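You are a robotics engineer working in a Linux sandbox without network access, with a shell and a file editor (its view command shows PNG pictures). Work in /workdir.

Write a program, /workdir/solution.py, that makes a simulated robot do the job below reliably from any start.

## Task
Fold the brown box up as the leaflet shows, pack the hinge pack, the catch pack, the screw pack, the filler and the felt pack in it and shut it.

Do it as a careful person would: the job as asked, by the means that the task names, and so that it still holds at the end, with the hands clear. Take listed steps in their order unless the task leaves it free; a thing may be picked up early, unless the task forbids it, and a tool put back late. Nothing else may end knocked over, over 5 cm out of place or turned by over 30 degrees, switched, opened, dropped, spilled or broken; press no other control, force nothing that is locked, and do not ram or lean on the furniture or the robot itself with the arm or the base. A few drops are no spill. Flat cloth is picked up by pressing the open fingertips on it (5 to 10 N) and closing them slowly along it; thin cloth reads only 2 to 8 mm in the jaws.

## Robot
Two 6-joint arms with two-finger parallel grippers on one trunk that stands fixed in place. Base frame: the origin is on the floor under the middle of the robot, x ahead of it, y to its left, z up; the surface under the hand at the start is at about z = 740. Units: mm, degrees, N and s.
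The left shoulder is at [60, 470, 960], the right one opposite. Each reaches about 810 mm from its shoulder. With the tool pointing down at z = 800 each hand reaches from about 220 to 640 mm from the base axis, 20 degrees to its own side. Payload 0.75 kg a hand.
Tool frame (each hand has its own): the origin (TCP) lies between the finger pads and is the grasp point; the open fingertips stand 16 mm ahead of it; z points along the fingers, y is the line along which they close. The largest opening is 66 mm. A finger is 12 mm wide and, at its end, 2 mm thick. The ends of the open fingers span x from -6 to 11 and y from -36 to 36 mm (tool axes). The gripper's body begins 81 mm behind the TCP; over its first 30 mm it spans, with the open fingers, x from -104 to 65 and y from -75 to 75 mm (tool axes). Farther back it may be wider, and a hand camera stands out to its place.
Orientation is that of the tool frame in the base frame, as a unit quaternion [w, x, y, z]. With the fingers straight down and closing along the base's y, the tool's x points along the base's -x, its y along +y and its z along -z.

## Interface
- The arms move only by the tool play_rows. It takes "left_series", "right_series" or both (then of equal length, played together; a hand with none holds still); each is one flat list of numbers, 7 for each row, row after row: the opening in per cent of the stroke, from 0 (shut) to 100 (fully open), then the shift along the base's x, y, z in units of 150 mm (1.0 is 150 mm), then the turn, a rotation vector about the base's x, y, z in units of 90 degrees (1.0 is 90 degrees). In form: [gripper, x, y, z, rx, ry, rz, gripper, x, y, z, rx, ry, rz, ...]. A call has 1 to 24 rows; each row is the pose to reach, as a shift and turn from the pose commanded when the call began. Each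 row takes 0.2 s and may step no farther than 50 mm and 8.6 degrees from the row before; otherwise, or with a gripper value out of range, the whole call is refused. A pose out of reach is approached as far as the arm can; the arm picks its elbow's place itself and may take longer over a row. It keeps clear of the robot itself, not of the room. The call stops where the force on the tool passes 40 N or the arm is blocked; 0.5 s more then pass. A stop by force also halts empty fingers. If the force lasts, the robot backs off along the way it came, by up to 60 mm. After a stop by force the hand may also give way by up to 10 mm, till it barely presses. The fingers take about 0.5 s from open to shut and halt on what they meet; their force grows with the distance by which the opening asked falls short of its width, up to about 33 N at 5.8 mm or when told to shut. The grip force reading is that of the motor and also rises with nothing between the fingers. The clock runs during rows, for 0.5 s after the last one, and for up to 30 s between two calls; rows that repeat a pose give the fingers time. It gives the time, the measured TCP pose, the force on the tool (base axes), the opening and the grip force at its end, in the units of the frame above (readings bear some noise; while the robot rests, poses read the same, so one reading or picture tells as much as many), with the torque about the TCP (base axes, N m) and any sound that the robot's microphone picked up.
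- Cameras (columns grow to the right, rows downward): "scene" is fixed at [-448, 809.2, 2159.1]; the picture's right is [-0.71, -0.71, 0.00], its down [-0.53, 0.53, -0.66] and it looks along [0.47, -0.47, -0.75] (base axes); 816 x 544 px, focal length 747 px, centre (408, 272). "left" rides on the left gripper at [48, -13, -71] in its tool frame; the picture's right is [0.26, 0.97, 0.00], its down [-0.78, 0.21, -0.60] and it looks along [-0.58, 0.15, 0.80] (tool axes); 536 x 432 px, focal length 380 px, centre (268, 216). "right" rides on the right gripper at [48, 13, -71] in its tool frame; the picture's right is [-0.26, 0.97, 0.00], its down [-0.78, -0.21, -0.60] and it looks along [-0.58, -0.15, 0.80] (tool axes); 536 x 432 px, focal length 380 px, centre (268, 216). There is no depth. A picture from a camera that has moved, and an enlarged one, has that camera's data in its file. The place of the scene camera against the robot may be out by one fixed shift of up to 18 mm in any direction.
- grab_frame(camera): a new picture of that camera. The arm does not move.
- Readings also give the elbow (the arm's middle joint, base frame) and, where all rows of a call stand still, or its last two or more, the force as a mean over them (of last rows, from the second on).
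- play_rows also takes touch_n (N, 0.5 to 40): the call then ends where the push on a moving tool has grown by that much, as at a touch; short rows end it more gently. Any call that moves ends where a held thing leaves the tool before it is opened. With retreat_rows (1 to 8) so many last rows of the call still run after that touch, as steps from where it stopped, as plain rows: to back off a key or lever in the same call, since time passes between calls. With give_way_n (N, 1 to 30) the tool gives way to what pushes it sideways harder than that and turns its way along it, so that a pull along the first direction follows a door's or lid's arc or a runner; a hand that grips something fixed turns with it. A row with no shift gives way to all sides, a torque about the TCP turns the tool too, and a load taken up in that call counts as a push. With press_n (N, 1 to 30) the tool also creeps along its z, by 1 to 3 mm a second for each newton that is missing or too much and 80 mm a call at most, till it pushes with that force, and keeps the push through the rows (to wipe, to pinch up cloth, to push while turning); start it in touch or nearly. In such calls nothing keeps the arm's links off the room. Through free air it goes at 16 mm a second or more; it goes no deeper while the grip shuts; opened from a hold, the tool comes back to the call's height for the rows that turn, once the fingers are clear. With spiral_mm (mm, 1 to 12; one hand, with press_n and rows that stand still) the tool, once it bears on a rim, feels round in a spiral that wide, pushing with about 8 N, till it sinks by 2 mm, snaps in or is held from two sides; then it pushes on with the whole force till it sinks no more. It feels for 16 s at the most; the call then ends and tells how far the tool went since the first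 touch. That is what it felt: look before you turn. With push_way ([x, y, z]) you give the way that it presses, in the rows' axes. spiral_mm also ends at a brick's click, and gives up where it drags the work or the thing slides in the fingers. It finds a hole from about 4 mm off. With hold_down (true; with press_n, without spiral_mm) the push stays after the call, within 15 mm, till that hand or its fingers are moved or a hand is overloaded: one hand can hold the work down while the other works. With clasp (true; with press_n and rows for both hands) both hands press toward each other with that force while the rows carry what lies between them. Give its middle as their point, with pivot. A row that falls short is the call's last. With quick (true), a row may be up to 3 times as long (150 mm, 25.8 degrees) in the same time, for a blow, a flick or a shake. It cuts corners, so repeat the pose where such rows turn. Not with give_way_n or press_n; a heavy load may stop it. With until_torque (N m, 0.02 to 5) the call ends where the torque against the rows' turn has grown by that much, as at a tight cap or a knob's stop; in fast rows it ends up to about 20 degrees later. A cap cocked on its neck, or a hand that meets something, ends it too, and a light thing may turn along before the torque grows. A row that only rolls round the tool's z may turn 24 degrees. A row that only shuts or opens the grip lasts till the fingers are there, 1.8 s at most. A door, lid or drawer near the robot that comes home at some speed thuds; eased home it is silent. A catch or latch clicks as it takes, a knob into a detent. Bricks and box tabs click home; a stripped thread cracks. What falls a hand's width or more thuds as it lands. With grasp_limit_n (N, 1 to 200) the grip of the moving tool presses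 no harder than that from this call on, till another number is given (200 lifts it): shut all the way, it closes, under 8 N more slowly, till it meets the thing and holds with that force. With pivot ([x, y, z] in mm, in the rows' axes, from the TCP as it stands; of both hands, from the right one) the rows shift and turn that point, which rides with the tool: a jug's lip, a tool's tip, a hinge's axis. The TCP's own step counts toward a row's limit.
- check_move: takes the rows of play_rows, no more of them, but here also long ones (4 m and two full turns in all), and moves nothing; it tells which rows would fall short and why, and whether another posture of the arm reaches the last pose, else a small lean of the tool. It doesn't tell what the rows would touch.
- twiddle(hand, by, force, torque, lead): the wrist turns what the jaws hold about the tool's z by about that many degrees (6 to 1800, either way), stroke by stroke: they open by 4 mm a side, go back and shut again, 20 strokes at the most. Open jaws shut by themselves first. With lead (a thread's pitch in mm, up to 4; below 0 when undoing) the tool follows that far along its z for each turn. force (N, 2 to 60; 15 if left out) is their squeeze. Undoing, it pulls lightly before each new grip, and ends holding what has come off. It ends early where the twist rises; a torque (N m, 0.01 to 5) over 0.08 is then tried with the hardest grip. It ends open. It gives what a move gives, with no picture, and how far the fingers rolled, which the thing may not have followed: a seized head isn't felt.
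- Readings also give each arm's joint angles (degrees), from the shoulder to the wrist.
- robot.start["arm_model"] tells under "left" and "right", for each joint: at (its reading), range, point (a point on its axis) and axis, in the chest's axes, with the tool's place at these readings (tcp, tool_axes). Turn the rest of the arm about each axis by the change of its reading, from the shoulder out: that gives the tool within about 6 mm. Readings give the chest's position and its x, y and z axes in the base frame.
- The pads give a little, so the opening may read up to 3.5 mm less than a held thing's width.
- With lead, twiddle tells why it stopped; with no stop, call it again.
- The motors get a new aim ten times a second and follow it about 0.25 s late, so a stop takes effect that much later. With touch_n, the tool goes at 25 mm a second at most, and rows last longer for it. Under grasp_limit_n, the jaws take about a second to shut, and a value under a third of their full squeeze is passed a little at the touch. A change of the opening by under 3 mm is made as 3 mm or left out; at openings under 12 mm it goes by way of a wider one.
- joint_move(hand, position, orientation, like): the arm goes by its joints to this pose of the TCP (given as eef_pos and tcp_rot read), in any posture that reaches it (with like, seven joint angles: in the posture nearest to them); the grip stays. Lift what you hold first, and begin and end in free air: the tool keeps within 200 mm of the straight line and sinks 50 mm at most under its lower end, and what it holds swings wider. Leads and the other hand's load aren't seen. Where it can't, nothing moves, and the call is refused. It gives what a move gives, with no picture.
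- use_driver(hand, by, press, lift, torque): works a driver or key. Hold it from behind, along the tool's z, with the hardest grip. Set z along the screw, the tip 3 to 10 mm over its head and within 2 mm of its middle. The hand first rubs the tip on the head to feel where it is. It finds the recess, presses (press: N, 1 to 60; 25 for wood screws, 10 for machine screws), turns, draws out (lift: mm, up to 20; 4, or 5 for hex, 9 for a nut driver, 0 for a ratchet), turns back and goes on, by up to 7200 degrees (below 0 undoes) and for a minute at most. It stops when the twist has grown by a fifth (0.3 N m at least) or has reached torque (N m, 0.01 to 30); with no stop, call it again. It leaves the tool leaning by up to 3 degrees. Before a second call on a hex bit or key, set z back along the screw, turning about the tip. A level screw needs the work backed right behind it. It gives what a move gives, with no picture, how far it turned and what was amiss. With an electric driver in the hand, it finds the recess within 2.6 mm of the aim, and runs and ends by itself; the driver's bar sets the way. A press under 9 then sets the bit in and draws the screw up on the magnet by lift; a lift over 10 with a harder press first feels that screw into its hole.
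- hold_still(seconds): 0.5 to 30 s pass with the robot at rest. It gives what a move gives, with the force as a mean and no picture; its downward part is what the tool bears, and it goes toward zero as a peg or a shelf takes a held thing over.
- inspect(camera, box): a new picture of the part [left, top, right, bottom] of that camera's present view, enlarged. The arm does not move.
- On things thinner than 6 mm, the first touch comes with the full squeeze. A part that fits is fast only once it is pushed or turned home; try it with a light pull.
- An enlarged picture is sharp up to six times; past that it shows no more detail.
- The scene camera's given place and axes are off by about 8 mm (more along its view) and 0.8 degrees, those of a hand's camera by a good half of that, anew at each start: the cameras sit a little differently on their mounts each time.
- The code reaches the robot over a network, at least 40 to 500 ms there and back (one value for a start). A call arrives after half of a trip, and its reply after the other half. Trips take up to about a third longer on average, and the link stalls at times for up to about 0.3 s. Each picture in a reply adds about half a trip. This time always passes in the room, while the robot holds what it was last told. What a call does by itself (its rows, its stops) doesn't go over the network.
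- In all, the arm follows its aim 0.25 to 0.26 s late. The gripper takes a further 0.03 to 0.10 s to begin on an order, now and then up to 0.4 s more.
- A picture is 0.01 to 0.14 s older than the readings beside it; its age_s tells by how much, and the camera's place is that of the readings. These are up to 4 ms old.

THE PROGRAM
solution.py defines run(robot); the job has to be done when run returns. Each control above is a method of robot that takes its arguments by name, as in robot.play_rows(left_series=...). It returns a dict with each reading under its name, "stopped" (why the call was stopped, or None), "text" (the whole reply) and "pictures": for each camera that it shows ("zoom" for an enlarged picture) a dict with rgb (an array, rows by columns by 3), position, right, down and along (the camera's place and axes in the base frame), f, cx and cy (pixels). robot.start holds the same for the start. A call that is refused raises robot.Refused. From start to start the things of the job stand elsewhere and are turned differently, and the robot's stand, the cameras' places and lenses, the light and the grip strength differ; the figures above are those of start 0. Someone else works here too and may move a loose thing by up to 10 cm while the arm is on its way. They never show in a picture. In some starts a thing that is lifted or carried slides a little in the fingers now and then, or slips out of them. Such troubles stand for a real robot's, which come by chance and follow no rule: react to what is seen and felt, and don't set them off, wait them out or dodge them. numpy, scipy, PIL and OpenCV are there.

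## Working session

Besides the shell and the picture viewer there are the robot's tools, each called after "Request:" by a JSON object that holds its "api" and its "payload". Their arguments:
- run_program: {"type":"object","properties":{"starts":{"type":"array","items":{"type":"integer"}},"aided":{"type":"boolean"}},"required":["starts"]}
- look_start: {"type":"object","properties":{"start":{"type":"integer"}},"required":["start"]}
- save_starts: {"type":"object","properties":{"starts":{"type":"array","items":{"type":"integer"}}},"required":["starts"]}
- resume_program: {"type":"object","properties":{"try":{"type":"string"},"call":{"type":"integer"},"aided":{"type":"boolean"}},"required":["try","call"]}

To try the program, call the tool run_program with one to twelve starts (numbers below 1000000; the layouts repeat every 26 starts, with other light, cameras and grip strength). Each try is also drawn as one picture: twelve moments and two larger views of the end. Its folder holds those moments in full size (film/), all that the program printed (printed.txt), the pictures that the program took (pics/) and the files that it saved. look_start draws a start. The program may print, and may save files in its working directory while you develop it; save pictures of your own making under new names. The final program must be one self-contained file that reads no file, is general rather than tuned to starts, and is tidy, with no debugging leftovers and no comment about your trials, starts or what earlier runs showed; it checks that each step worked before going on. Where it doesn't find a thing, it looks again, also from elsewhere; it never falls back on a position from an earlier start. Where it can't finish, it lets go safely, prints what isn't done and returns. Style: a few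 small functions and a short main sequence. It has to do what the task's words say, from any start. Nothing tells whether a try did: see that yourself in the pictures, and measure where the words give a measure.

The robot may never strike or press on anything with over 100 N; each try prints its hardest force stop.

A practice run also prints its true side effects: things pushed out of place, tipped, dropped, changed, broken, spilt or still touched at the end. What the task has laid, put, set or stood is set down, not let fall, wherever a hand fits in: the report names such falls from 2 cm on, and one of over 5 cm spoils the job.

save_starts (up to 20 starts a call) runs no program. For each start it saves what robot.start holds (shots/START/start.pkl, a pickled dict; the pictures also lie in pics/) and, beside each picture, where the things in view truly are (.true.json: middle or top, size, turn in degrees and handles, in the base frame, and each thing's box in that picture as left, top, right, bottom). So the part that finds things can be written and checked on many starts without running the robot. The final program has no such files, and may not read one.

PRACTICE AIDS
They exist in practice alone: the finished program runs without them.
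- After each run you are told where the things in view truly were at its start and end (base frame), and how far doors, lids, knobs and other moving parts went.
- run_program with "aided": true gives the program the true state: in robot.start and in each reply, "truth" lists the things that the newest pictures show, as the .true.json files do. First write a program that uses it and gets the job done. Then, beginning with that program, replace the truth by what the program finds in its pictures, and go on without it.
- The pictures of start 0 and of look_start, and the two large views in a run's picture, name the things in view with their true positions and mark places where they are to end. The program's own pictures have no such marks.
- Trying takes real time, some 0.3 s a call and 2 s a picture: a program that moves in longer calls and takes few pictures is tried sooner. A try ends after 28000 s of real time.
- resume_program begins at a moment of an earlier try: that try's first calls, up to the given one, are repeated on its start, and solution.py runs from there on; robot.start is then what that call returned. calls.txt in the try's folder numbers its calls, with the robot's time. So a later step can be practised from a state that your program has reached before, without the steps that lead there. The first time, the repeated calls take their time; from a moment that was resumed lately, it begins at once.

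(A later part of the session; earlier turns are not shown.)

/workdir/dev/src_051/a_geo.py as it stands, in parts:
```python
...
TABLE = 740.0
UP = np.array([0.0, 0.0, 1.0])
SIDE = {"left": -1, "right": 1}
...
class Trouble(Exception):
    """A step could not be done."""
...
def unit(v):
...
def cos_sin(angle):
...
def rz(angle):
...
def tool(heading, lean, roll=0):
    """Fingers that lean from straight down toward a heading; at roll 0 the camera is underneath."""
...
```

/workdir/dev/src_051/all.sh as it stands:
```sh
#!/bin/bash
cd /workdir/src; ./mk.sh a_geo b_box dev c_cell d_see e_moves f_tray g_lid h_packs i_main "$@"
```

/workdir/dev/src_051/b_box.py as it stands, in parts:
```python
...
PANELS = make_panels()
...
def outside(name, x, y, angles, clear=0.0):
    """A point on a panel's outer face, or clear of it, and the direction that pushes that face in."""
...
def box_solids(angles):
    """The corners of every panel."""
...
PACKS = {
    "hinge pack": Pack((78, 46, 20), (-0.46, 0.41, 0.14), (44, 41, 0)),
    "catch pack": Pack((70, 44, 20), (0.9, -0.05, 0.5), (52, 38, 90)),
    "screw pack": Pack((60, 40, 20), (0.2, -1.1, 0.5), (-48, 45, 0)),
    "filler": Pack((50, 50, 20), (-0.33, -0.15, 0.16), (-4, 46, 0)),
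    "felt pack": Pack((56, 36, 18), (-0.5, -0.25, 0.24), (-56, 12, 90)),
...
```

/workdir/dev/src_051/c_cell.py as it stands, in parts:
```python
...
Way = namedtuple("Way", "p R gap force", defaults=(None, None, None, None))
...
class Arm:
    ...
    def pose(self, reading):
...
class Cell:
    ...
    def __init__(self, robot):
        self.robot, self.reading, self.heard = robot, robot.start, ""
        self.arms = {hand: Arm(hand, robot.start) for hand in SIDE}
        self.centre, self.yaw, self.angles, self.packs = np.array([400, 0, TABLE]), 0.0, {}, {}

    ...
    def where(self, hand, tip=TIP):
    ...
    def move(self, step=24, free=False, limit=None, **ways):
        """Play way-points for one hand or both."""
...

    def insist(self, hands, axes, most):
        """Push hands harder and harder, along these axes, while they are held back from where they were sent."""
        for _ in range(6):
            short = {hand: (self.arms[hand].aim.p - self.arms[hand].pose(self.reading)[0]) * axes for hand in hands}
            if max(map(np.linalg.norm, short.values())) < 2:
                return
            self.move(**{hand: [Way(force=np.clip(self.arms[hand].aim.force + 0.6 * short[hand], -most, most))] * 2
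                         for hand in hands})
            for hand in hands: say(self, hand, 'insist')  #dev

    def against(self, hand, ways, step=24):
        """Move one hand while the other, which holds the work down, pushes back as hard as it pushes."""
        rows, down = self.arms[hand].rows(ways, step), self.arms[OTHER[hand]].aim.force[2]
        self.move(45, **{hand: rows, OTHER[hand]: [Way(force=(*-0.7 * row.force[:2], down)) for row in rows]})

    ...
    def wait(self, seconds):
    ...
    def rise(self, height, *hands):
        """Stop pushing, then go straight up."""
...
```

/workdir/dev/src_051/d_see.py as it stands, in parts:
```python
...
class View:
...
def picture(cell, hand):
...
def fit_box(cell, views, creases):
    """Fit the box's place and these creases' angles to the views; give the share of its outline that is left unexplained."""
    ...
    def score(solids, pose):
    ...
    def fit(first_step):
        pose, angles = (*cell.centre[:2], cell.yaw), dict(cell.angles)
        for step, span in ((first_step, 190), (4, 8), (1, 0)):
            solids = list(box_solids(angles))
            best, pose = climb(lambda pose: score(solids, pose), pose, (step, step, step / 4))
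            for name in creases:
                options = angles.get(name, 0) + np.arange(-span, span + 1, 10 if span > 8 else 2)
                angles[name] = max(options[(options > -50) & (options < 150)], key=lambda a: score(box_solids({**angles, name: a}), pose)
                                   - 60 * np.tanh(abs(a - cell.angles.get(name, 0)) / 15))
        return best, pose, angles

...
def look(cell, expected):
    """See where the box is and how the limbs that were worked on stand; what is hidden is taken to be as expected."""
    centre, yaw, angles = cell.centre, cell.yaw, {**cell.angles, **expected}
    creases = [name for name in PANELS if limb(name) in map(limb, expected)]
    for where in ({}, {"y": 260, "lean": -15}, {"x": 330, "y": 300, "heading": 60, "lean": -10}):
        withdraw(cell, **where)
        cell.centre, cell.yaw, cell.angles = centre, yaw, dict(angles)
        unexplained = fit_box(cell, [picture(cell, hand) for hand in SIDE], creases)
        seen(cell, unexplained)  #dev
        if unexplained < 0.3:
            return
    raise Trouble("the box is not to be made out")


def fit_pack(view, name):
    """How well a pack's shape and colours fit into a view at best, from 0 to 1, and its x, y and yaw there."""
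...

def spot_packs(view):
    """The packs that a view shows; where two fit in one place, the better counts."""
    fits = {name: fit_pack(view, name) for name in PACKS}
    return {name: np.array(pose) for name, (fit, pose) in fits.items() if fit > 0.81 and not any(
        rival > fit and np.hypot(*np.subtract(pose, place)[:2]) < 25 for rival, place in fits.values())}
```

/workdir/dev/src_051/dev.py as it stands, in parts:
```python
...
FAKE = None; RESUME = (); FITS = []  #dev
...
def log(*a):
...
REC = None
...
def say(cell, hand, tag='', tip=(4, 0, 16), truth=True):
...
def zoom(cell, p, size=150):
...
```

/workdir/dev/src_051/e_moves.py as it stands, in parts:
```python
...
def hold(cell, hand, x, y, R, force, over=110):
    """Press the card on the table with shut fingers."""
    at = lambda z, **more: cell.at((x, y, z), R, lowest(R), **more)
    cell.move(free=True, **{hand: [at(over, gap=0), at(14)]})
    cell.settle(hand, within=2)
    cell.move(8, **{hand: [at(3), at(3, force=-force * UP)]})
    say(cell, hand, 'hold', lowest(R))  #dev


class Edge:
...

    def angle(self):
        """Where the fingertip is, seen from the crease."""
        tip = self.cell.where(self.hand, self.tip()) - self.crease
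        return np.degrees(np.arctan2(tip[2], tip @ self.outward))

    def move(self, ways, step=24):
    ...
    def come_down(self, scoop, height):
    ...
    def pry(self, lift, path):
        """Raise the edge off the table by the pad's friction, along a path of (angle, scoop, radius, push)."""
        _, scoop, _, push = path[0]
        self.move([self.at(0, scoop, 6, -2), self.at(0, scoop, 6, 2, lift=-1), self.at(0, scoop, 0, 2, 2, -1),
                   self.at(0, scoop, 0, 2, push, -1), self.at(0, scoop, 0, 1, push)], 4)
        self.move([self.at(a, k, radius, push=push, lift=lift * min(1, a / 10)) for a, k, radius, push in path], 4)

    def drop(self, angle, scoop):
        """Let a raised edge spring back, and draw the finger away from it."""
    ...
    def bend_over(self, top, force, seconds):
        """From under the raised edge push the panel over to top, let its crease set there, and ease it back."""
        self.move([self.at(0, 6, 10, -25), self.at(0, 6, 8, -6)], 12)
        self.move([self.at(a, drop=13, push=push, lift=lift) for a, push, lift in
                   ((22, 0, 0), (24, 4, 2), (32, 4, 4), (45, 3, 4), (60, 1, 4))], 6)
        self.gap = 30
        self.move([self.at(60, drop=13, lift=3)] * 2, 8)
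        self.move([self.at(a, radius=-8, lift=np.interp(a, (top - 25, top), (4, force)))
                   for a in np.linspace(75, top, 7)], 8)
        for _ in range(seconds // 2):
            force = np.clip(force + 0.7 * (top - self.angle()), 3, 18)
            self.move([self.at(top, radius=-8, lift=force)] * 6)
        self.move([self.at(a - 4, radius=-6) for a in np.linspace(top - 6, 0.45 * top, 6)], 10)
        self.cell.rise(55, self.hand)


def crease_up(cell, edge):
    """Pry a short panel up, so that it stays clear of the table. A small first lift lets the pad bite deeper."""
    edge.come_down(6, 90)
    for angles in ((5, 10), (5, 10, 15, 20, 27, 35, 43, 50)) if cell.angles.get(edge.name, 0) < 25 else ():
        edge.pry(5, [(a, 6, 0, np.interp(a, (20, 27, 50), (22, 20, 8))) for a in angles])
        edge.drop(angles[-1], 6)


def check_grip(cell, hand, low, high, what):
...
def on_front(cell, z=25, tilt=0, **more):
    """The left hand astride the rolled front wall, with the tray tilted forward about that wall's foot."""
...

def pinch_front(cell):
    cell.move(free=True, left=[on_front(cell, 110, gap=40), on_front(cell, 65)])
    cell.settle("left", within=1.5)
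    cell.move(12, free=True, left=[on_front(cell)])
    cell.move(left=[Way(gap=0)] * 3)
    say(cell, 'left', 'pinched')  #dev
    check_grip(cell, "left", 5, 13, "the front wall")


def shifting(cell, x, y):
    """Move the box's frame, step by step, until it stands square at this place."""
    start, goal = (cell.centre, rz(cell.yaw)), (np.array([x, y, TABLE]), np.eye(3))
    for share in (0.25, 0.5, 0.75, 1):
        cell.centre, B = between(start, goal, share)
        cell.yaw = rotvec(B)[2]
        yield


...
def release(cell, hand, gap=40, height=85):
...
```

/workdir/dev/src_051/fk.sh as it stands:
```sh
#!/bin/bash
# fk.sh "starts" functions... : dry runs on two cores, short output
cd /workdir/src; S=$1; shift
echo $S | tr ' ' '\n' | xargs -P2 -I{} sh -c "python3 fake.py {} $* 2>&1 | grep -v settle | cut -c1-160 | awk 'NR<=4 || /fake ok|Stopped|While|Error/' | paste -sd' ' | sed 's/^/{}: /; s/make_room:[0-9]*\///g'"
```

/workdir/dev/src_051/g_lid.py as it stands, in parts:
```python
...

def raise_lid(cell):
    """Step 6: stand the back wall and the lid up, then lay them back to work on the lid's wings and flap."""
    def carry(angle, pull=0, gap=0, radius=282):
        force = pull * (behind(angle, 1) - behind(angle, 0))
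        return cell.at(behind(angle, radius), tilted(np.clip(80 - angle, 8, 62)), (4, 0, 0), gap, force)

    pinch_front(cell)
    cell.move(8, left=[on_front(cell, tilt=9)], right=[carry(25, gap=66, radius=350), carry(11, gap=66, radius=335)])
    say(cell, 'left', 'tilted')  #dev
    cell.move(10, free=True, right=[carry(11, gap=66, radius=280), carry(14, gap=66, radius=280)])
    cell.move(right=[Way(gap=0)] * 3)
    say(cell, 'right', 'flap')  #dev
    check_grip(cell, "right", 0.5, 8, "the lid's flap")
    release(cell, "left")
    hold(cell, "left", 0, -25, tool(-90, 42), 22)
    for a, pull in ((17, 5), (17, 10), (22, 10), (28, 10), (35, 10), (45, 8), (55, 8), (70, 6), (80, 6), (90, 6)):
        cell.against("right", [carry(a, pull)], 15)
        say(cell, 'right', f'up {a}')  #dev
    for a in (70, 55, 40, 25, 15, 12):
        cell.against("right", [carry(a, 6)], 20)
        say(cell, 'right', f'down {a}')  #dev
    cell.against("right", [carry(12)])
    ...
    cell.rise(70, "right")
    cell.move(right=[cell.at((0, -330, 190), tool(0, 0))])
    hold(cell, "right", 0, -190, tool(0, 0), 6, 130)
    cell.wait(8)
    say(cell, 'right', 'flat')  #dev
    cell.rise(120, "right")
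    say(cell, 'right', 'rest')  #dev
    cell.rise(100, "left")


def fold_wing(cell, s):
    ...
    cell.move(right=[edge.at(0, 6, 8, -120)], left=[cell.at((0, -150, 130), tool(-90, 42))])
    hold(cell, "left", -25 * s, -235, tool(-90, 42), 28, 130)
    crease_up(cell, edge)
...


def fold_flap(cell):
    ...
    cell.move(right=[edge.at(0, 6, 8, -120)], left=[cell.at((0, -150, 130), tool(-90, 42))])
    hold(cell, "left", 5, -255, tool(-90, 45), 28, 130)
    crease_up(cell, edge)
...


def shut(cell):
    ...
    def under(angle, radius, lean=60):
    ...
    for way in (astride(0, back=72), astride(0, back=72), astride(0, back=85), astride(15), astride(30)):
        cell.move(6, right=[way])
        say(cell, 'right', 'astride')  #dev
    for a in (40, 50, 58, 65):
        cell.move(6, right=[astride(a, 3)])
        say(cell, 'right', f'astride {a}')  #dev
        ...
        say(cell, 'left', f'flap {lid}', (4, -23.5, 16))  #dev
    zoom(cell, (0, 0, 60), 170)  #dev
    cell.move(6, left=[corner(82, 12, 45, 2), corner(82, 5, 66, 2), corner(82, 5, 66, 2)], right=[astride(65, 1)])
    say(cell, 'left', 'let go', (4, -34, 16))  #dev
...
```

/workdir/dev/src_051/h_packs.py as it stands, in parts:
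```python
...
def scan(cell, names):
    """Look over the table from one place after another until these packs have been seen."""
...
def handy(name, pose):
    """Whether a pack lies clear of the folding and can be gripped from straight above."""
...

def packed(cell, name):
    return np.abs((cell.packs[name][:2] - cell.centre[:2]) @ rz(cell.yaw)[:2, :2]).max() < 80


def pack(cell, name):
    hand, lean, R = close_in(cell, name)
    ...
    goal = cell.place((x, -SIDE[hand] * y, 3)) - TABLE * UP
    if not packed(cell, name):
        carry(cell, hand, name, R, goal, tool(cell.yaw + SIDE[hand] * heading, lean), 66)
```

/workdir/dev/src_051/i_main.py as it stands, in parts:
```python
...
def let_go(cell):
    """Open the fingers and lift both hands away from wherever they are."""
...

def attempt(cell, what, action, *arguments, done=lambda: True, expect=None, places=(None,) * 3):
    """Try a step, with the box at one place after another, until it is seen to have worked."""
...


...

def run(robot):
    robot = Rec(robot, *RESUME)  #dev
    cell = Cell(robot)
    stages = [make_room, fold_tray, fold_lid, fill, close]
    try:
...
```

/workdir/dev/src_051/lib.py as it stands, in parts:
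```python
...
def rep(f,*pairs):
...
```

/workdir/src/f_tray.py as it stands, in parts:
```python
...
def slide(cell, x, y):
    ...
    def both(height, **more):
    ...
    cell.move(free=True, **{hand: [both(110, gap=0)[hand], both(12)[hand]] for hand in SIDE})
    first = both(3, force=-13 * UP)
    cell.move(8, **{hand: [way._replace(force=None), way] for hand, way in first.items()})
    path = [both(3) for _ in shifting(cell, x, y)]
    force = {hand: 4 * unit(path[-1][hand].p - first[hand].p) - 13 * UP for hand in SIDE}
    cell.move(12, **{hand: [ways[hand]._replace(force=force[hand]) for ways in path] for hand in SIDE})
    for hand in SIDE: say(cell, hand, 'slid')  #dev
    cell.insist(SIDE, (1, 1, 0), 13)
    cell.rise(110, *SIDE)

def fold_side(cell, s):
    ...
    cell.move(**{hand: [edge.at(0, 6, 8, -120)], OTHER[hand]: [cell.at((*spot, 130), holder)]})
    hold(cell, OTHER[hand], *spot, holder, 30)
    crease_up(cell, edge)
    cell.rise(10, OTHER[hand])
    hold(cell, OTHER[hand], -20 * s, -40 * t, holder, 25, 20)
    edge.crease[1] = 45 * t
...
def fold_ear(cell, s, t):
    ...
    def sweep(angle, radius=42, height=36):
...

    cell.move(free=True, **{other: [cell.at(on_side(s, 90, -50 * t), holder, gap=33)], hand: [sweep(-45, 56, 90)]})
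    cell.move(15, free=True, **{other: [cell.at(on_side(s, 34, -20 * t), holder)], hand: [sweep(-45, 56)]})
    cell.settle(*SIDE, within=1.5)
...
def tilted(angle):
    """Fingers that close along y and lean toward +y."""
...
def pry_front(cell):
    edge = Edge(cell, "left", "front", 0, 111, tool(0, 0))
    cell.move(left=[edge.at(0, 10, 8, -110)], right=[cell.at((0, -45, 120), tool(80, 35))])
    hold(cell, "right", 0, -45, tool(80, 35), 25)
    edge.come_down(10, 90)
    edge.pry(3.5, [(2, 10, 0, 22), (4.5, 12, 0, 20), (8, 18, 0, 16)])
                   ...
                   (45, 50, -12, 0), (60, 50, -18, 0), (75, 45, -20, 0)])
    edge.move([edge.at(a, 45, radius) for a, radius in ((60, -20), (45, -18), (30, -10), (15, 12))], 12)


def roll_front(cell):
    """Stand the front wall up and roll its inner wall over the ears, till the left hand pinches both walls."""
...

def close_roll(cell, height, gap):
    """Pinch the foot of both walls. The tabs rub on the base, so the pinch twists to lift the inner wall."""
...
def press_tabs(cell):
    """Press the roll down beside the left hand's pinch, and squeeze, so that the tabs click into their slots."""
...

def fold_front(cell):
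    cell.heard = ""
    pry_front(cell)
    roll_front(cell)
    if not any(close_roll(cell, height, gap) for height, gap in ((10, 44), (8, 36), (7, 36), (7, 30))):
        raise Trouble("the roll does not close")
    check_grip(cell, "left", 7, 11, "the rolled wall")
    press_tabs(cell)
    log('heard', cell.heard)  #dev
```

```bash
cd /workdir/src && python3 - <<'E'
exec(open('/workdir/src/lib.py').read())
s=open('c_cell.py').read()
a=s.index("    def insist(");b=s.index("    def against(")
s=s[:a]+'''    def bear(self, force, *hands, urge=0.0, rounds=2):
        """Correct the push of hands on the table to this force, and urge them on where they are held back."""
        for _ in range(rounds):
            more = {hand: np.r_[urge * (self.arms[hand].aim.p - self.arms[hand].pose(self.reading)[0])[:2],
                                0.7 * (self.reading[hand + "_ft_force"][2] - force)] for hand in hands}
            if (np.abs([*more.values()]) < (1.1, 1.1, 2.2)).all():
                return
            self.move(**{hand: [Way(force=np.clip(self.arms[hand].aim.force + more[hand], (-12, -12, -36), (12, 12, 0)))] * 2
                         for hand in hands})
            for hand in hands: say(self, hand, 'bear')  #dev

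'''+s[b:]
open('c_cell.py','w').write(s)
rep('c_cell.py',('pushes back as hard as it pushes.','pushes back.'),('-0.7 * row.force','-0.55 * row.force'),
 ("self.angles, self.packs = np.array([400, 0, TABLE]), 0.0, {}, {}","self.angles = np.array([400, 0, TABLE]), 0.0, dict.fromkeys(PANELS, 0)\n        self.packs, self.views = {}, []"))
rep('d_see.py',('options = angles.get(name, 0) + np.arange(-span, span + 1, 10 if span > 8 else 2)\n                angles[name] = max(options[(options > -50) & (options < 150)], key=lambda a: score(box_solids({**angles, name: a}), pose)\n                                   - 60 * np.tanh(abs(a - cell.angles.get(name, 0)) / 15))',
 'options = np.unique(np.clip(angles[name] + np.arange(-span, span + 1, 10 if span > 8 else 2), -50 * ("ear" in name), 104))\n                angles[name] = max(options, key=lambda a: score(box_solids({**angles, name: a}), pose)\n                                   - 60 * np.tanh(abs(a - cell.angles[name]) / 15))'),
 ('        unexplained = fit_box(cell, [picture(cell, hand) for hand in SIDE], creases)','        cell.views = [picture(cell, hand) for hand in SIDE]\n        unexplained = fit_box(cell, cell.views, creases)'))
rep('e_moves.py',('[at(3), at(3, force=-force * UP)]})\n','[at(3), at(3, force=-1.15 * force * UP)]})\n    cell.bear(force, hand)\n'),
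 ('''    def angle(self):
        """Where the fingertip is, seen from the crease."""
        tip = self.cell.where(self.hand, self.tip()) - self.crease
        return np.degrees(np.arctan2(tip[2], tip @ self.outward))
''','''    def found(self):
        """The fingertip's angle and distance from the crease."""
        tip = self.cell.where(self.hand, self.tip()) - self.crease
        return np.degrees(np.arctan2(tip[2], tip @ self.outward)), np.hypot(tip[2], tip @ self.outward)
'''),('(top - self.angle())','(top - self.found()[0])'),
 ('''        self.move([self.at(a, k, radius, push=push, lift=lift * min(1, a / 10)) for a, k, radius, push in path], 4)
''','''        self.follow(lift, path)

    def follow(self, lift, path):
        self.move([self.at(a, k, radius, push=push, lift=lift * min(1, a / 10)) for a, k, radius, push in path], 4)
'''),
 ('''        self.move([self.at(a, drop=13, push=push, lift=lift) for a, push, lift in
                   ((22, 0, 0), (24, 4, 2), (32, 4, 4), (45, 3, 4), (60, 1, 4))], 6)
        self.gap = 30
        self.move([self.at(60, drop=13, lift=3)] * 2, 8)
        self.move([self.at(a, radius=-8, lift=np.interp(a, (top - 25, top), (4, force)))
                   for a in np.linspace(75, top, 7)], 8)
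''','''        self.move([self.at(a, drop=drop, push=push, lift=lift) for a, drop, push, lift in
                   ((22, 13, 0, 0), (24, 13, 4, 2), (32, 11, 4, 4), (45, 8, 3, 4), (60, 8, 1, 4))], 6)
        ways = []
        for a in np.arange(64, top + 2, 4):
            self.gap = np.interp(a, (60, 84), (66, 30))
            ways.append(self.at(a, radius=-8, lift=np.interp(a, (top - 25, top), (4, force))))
        self.move(ways, 8)
'''),
 ('''    edge.come_down(6, 90)
    for angles in ((5, 10), (5, 10, 15, 20, 27, 35, 43, 50)) if cell.angles.get(edge.name, 0) < 25 else ():
        edge.pry(5, [(a, 6, 0, np.interp(a, (20, 27, 50), (22, 20, 8))) for a in angles])
        edge.drop(angles[-1], 6)
''','''    path = [(a, 6, 0, np.interp(a, (20, 27, 50), (22, 20, 8))) for a in (5, 10, 15, 20, 27, 35, 43, 50)]
    edge.come_down(6, 90)
    for count in (2, 5, 5, 5):
        edge.pry(5, path[:count])
        if count > 2 and edge.found()[1] > edge.reach - 8:
            edge.follow(5, path[count:])
            return edge.drop(50, 6)
        edge.drop(path[count - 1][0], 6)
'''),('def crease_up(cell, edge)','def crease_up(edge)'),
 ('(0.25, 0.5, 0.75, 1)','(0.1, 0.3, 0.55, 0.8, 1)'))
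rep('f_tray.py',('crease_up(cell, edge)','crease_up(edge)'),
 ('''    first = both(3, force=-13 * UP)
    cell.move(8, **{hand: [way._replace(force=None), way] for hand, way in first.items()})
    path = [both(3) for _ in shifting(cell, x, y)]
    force = {hand: 4 * unit(path[-1][hand].p - first[hand].p) - 13 * UP for hand in SIDE}
    cell.move(12, **{hand: [ways[hand]._replace(force=force[hand]) for ways in path] for hand in SIDE})
    for hand in SIDE: say(cell, hand, 'slid')  #dev
    cell.insist(SIDE, (1, 1, 0), 13)
''','''    cell.move(8, **{hand: [way, Way(force=-13 * UP)] for hand, way in both(3).items()})
    for _ in shifting(cell, x, y):
        cell.move(10, **{hand: [way] for hand, way in both(3).items()})
        for hand in SIDE: say(cell, hand, 'slid')  #dev
        cell.bear(12, *SIDE, urge=0.5, rounds=1)
    cell.bear(12, *SIDE, urge=0.6, rounds=5)
'''),
 ('*spot, holder, 30)','*spot, holder, 24)'),('holder, 25, 20)','holder, 21, 20)'),('tool(80, 35), 25)','tool(80, 35), 22)'),
 ('sweep(-45, 56, 90)','sweep(-50, 56, 90)'),('[sweep(-45, 56)]','[sweep(-50, 56)]'),
 ('''    cell.move(left=[edge.at(0, 10, 8, -110)], right=[cell.at((0, -45, 120), tool(80, 35))])
    hold(cell, "right", 0, -45, tool(80, 35), 22)
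''',''),
 ('''(30, -10), (15, 12))], 12)
''','''(30, -10), (15, 12))], 12)
    cell.move(left=[cell.at((0, 245, 60), tilted(-45)), Way(gap=0), Way()])
'''))
s=open('f_tray.py').read()
a=s.index("def roll_front(");b=s.index("def close_roll(")
s=s[:a]+'''def raise_front(cell):
    """Go under the raised front wall with shut fingers and push it upright."""
    cell.move(8, left=[cell.at(point, tilted(-42)) for point in ((0, 226, 22), (0, 222, 8), (0, 200, 7))])
    say(cell, 'left', 'under')  #dev
    spots = [outside("inner", 0, 188, {"front": angle}, 1) for angle in np.linspace(12, 90, 8)]
    cell.against("left", [cell.at(point, tilted(-42), force=2.5 * inward) for point, inward in spots], 12)
    say(cell, 'left', 'front')  #dev


def raise_curled_front(cell):
    """Push a front wall that has sprung back from the roll upright, with the leading finger above its inner wall."""
    at = lambda y, z: cell.at((0, y, z), tilted(-35), (4, 31, 16), 60)
    cell.move(free=True, left=[at(200, 110), at(200, 33)])
    cell.against("left", [at(103, 33)], 8)
    say(cell, 'left', 'front again')  #dev


def roll_front(cell, start):
    """Roll the inner wall over the ears, until the left hand stands astride both walls."""
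    def push_over(angle):
        """The leading fingertip on the inner wall, and the other finger clear of the front wall's top."""
        lean = np.interp(angle, (15, 60, 90, 120), (42, 25, 15, 0))
        gap = np.interp(angle, (10, 30, 60, 90), (0, 22, 54, 46))
        spot = np.interp(angle, (30, 90, 150), (188, 195, 208))
        top, (c, s) = min(90, 0.75 * angle), cos_sin(angle)
        point = outside("inner", 0, spot, {"front": 90, "top": top, "inner": angle - top})[0]
        return cell.at(point, tilted(-lean), (4, -gap / 2 - 1, 16), gap, (0, -max(7 * c, 0) - 3 * (angle < 100), -7 * s))

    for angles in np.arange(start + 5, 151, 5).reshape(-1, 5):
        cell.angles.update(front=50, top=0.4 * angles[0], inner=0.25 * angles[0])
        cell.against("left", [push_over(a) for a in angles], 8)
        say(cell, 'left', f'roll {angles[-1]}')  #dev


'''+s[b:]
a=s.index("def fold_front(")
s=s[:a]+'''def fold_front(cell):
    """Steps 4 and 5: stand the front wall up, roll it over the ears and click its tabs home."""
    if "click" in cell.heard:
        return
    cell.move(left=[cell.at((0, 190, 125), tool(0, 0))], right=[cell.at((0, -45, 120), tool(80, 35))])
    hold(cell, "right", 0, -45, tool(80, 35), 22)
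    if cell.angles["top"] + cell.angles["inner"] < 50:
        pry_front(cell)
        raise_front(cell)
        roll_front(cell, 0)
    else:
        raise_curled_front(cell)
        roll_front(cell, 100)
    if not any(close_roll(cell, height, gap) for height, gap in ((10, 44), (8, 36), (7, 36), (7, 30))):
        raise Trouble("the roll does not close")
    check_grip(cell, "left", 7, 11, "the rolled wall")
    press_tabs(cell)
    if FAKE: cell.heard = 'click'  #dev
    if "click" not in cell.heard:
        raise Trouble("the tabs did not click")
'''
open('f_tray.py','w').write(s)
rep('g_lid.py',('crease_up(cell, edge)','crease_up(edge)'),('tool(-90, 42), 28, 130)','tool(-90, 42), 24, 130)'),('tool(-90, 45), 28, 130)','tool(-90, 45), 24, 130)'),('tool(-90, 42), 22)','tool(-90, 42), 19)'),
 ('''def raise_lid(cell):''','''def flatten_lid(cell):
    cell.move(right=[cell.at((0, -330, 190), tool(0, 0))])
    hold(cell, "right", 0, -190, tool(0, 0), 10, 130)
    cell.wait(8)
    cell.rise(120, "right")
    say(cell, 'right', 'rest')  #dev


def raise_lid(cell):'''),
 ('''    cell.move(right=[cell.at((0, -330, 190), tool(0, 0))])
    hold(cell, "right", 0, -190, tool(0, 0), 6, 130)
    cell.wait(8)
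    say(cell, 'right', 'flat')  #dev
    cell.rise(120, "right")
    say(cell, 'right', 'rest')  #dev
''','    flatten_lid(cell)\n'),
 ('''    pinch_front(cell)
    cell.move(8, left=[on_front(cell, tilt=9)]''','''    if cell.angles["back"] + cell.angles["lid"] > 5:
        flatten_lid(cell)
    pinch_front(cell)
    cell.move(8, left=[on_front(cell, tilt=9)]'''),
 ('''    pinch_front(cell)
    cell.move(right=[under(35, 330, 55)])
    cell.move(right=[under(20, 350, 60), under(7.5, 310, 63)])
    cell.move(8, left=[on_front(cell, tilt=10)])
    say(cell, 'left', 'tilted')  #dev
    cell.move(10, right=[under(9.5, 230, 63)])
    say(cell, 'right', 'under')  #dev
    cell.move(10, right=[under(20, 230, 72)])
    say(cell, 'right', 'under')  #dev
    cell.move(8, left=[on_front(cell)])
    release(cell, "left", 30, 52)
    cell.move(12, left=[cell.at((0, 130, 75), L), cell.at((0, 118, 46), L, gap=0), cell.at((0, 104, 46), L)])
''','''    flat = cell.angles["back"] + cell.angles["lid"] < 14
    cell.move(right=[under(35, 345, 55), under(20, 350, 60), under(7.5, 310, 63)])
    if flat:
        pinch_front(cell)
        cell.move(8, left=[on_front(cell, tilt=10)])
    say(cell, 'left', 'tilted')  #dev
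    cell.move(10, right=[under(9.5, 230, 63), under(20, 230, 72)])
    say(cell, 'right', 'under')  #dev
    if flat:
        cell.move(8, left=[on_front(cell)])
        release(cell, "left", 30, 52)
    else:
        cell.move(left=[cell.at((0, 190, 110), L)])
    cell.move(12, left=[cell.at((0, 130, 75), L), cell.at((0, 118, 46), L, gap=0), cell.at((0, 104, 46), L)])
'''),
 ("        cell.move(6, right=[way])\n        say(cell, 'right', 'astride')  #dev\n","        cell.move(6, right=[way])\n        say(cell, 'right', 'astride')  #dev\n    cell.angles.update(back=70, lid=50)\n"),
 ("    zoom(cell, (0, 0, 60), 170)  #dev\n",""))
rep('h_packs.py',('''    return np.abs((cell.packs[name][:2] - cell.centre[:2]) @ rz(cell.yaw)[:2, :2]).max() < 80
''','''    """Whether the last look showed a pack inside the tray."""
    if FAKE: return np.abs(cell.packs[name][:2] - cell.centre[:2]).max() < 80  #dev
    fits = [fit_pack(view, name) for view in cell.views]
    return any(fit > 0.55 and np.abs(pose[:2] - cell.centre[:2]).max() < 88 for fit, pose in fits)
'''),('''    if not packed(cell, name):
        carry(cell, hand, name, R, goal, tool(cell.yaw + SIDE[hand] * heading, lean), 66)''','''    carry(cell, hand, name, R, goal, tool(cell.yaw + SIDE[hand] * heading, lean), 66)'''))
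s=open('i_main.py').read()
a=s.index("def attempt(");b=s.index("def run(")
s=s[:a]+'''def try_to(cell, what, action, *arguments):
    """Do a step and tell whether it ran through; where it does not, let go."""
    log(REC.i, 'STEP', what)  #dev
    try:
        action(cell, *arguments)
        return True
    except (Trouble, cell.robot.Refused) as trouble:
        print(f"While trying to {what}: {trouble}")
        log(REC.i, 'TROUBLE', what, trouble)  #dev
        let_go(cell)
        return False


def bring(cell, x, y):
    """Move the box until it is seen to stand square at this place."""
    for slack in (1, 1, 1, 1.4, 1.8, 2.2, 2.6):
        if (np.abs([*cell.centre[:2] - (x, y), cell.yaw]) < np.multiply(slack, (5, 12, 3))).all():
            return
        try_to(cell, "move the box", drag if "click" in cell.heard else slide, x, y)
        look(cell, {})
    raise Trouble("could not move the box")


def fold(cell, what, places, expected, least, action, *arguments):
    """Try a fold, with the box at one place after another, until its creases are seen to stand at the least sum."""
    for place in places:
        if place:
            bring(cell, *place)
        worked = try_to(cell, what, action, *arguments)
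        look(cell, expected if worked else {name: cell.angles[name] for name in expected})
        if worked and sum(cell.angles[name] for name in expected) >= least:
            return
    raise Trouble(f"could not {what}")


def make_room(cell):
    scan(cell, PACKS)
    for name in sorted(PACKS, key=lambda name: cell.packs[name][0]):
        what = f"move the {name} aside"
        if not handy(name, cell.packs[name]) and not any(try_to(cell, what, set_aside, name) for _ in range(4)):
            raise Trouble(f"could not {what}")
    look(cell, {})


def fold_tray(cell):
    here = [(408, -5)] * 4
    fold(cell, "fold the far side", here, {("side", 1): 88}, 78, fold_side, 1)
    fold(cell, "fold the near side", [(x, -5) for x in (414, 414, 427, 427, 406)], {("side", -1): 88}, 78, fold_side, -1)
    for s, t in ((1, -1), (-1, -1), (-1, 1), (1, 1)):
        fold(cell, "fold an ear", here, {("ear", s, t): 88}, 55, fold_ear, s, t)
    cell.heard = ""
    fold(cell, "roll the front wall", here[:1] + [None] * 4, {"front": 90, "top": 90, "inner": 90}, 0, fold_front)


def fold_lid(cell):
    fold(cell, "raise the lid", [(400, 10)] * 4, {"back": 0, "lid": 0}, 0, raise_lid)
    fold(cell, "fold the near wing", [(x, 145) for x in (404, 404, 417, 417, 395)], {("wing", -1): 98}, 84, fold_wing, -1)
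    fold(cell, "fold the far wing", [(398, 145)] * 4, {("wing", 1): 98}, 84, fold_wing, 1)
    fold(cell, "fold the flap", [(398, 145)] * 4, {"flap": 60}, 44, fold_flap)


def pack_the_box(cell):
    bring(cell, 390, 0)
    for name in 5 * list(PACKS):
        if not packed(cell, name):
            try_to(cell, f"pack the {name}", pack, name)
            look(cell, {})
    missing = [name for name in PACKS if not packed(cell, name)]
    if missing:
        raise Trouble("could not pack the " + " and the ".join(missing))


def shut_the_box(cell):
    fold(cell, "shut the box", [(390, 0), None, None, None], {"back": 90, "lid": 90, "flap": 90}, 250, shut)


'''+s[b:].replace("fold_lid, fill, close]","fold_lid, pack_the_box, shut_the_box]")
open('i_main.py','w').write(s)
E
./all.sh; ./fk.sh "1 0" 
```

```text
1: 118 try_to:1287/fold_side:873/crease_up:794/come_down:757 {'r joints': 7} 122 crease_up:796/pry:763 {'r joints': 7} 123 pry:765/follow:768 {'r joints': 8} 124 crease_up:800/drop:772 {'r joints': 6} fake ok 1296.7999999999997 658
0: 148 try_to:1287/fold_side:873/crease_up:794/come_down:757 {'r joints': 7} 152 crease_up:796/pry:763 {'r joints': 7} 153 pry:765/follow:768 {'r joints': 8} 154 crease_up:800/drop:772 {'r joints': 6} fake ok 1402.2000000000003 696
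```

```bash
cd /workdir/src && cat ../runs/0[45]*/log.txt | grep -o "heard: [a-z, ]*" | sort | uniq -c; python3 - <<'E'
exec(open('/workdir/src/lib.py').read())
s=open('h_packs.py').read()
a=s.index("def packed(");b=s.index("def pack(")
s=s[:a]+'''def unpacked(cell):
    """The packs that the last look does not show inside the tray."""
    if FAKE: return [name for name in PACKS if np.abs(cell.packs[name][:2] - cell.centre[:2]).max() > 80]  #dev
    inside = [name for view in cell.views for name, pose in spot_packs(view, 0.55).items()
              if np.abs(pose[:2] - cell.centre[:2]).max() < 88]
    return [name for name in PACKS if name not in inside]


'''+s[b:]
open('h_packs.py','w').write(s)
rep('d_see.py',('def spot_packs(view):','def spot_packs(view, least=0.81):'),('if fit > 0.81 and','if fit > least and'))
s=open('i_main.py').read()
a=s.index("    for name in 5 * list(PACKS)");b=s.index("def shut_the_box(")
s=s[:a]+'''    for _ in range(15):
        missing = unpacked(cell)
        if not missing:
            return
        try_to(cell, f"pack the {missing[0]}", pack, missing[0])
        look(cell, {})
    raise Trouble("could not pack the " + " and the ".join(missing))


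'''+s[b:].replace(", 250, shut",", 262, shut")
open('i_main.py','w').write(s)
E
./all.sh; ./fk.sh "3 5" shut fold_front slide
```

```text
     15 heard: click, click
5: 322 try_to:1288/fold_front:1019/press_tabs:988 {'hands': 3} 326 try_to:1288/fold_front:1019/press_tabs:990 {'hands': 4} 327 try_to:1288/fold_front:1019/press_tabs:993 {'hands': 6} 328 try_to:1288/fold_front:1019/press_tabs:993 {'hands': 6} fake ok 1311.5999999999992 658
3: 341 try_to:1288/fold_front:1019/press_tabs:988 {'hands': 3} 345 try_to:1288/fold_front:1019/press_tabs:990 {'hands': 4} 346 try_to:1288/fold_front:1019/press_tabs:993 {'hands': 6} 347 try_to:1288/fold_front:1019/press_tabs:993 {'hands': 6} fake ok 1319.4999999999998 675
```

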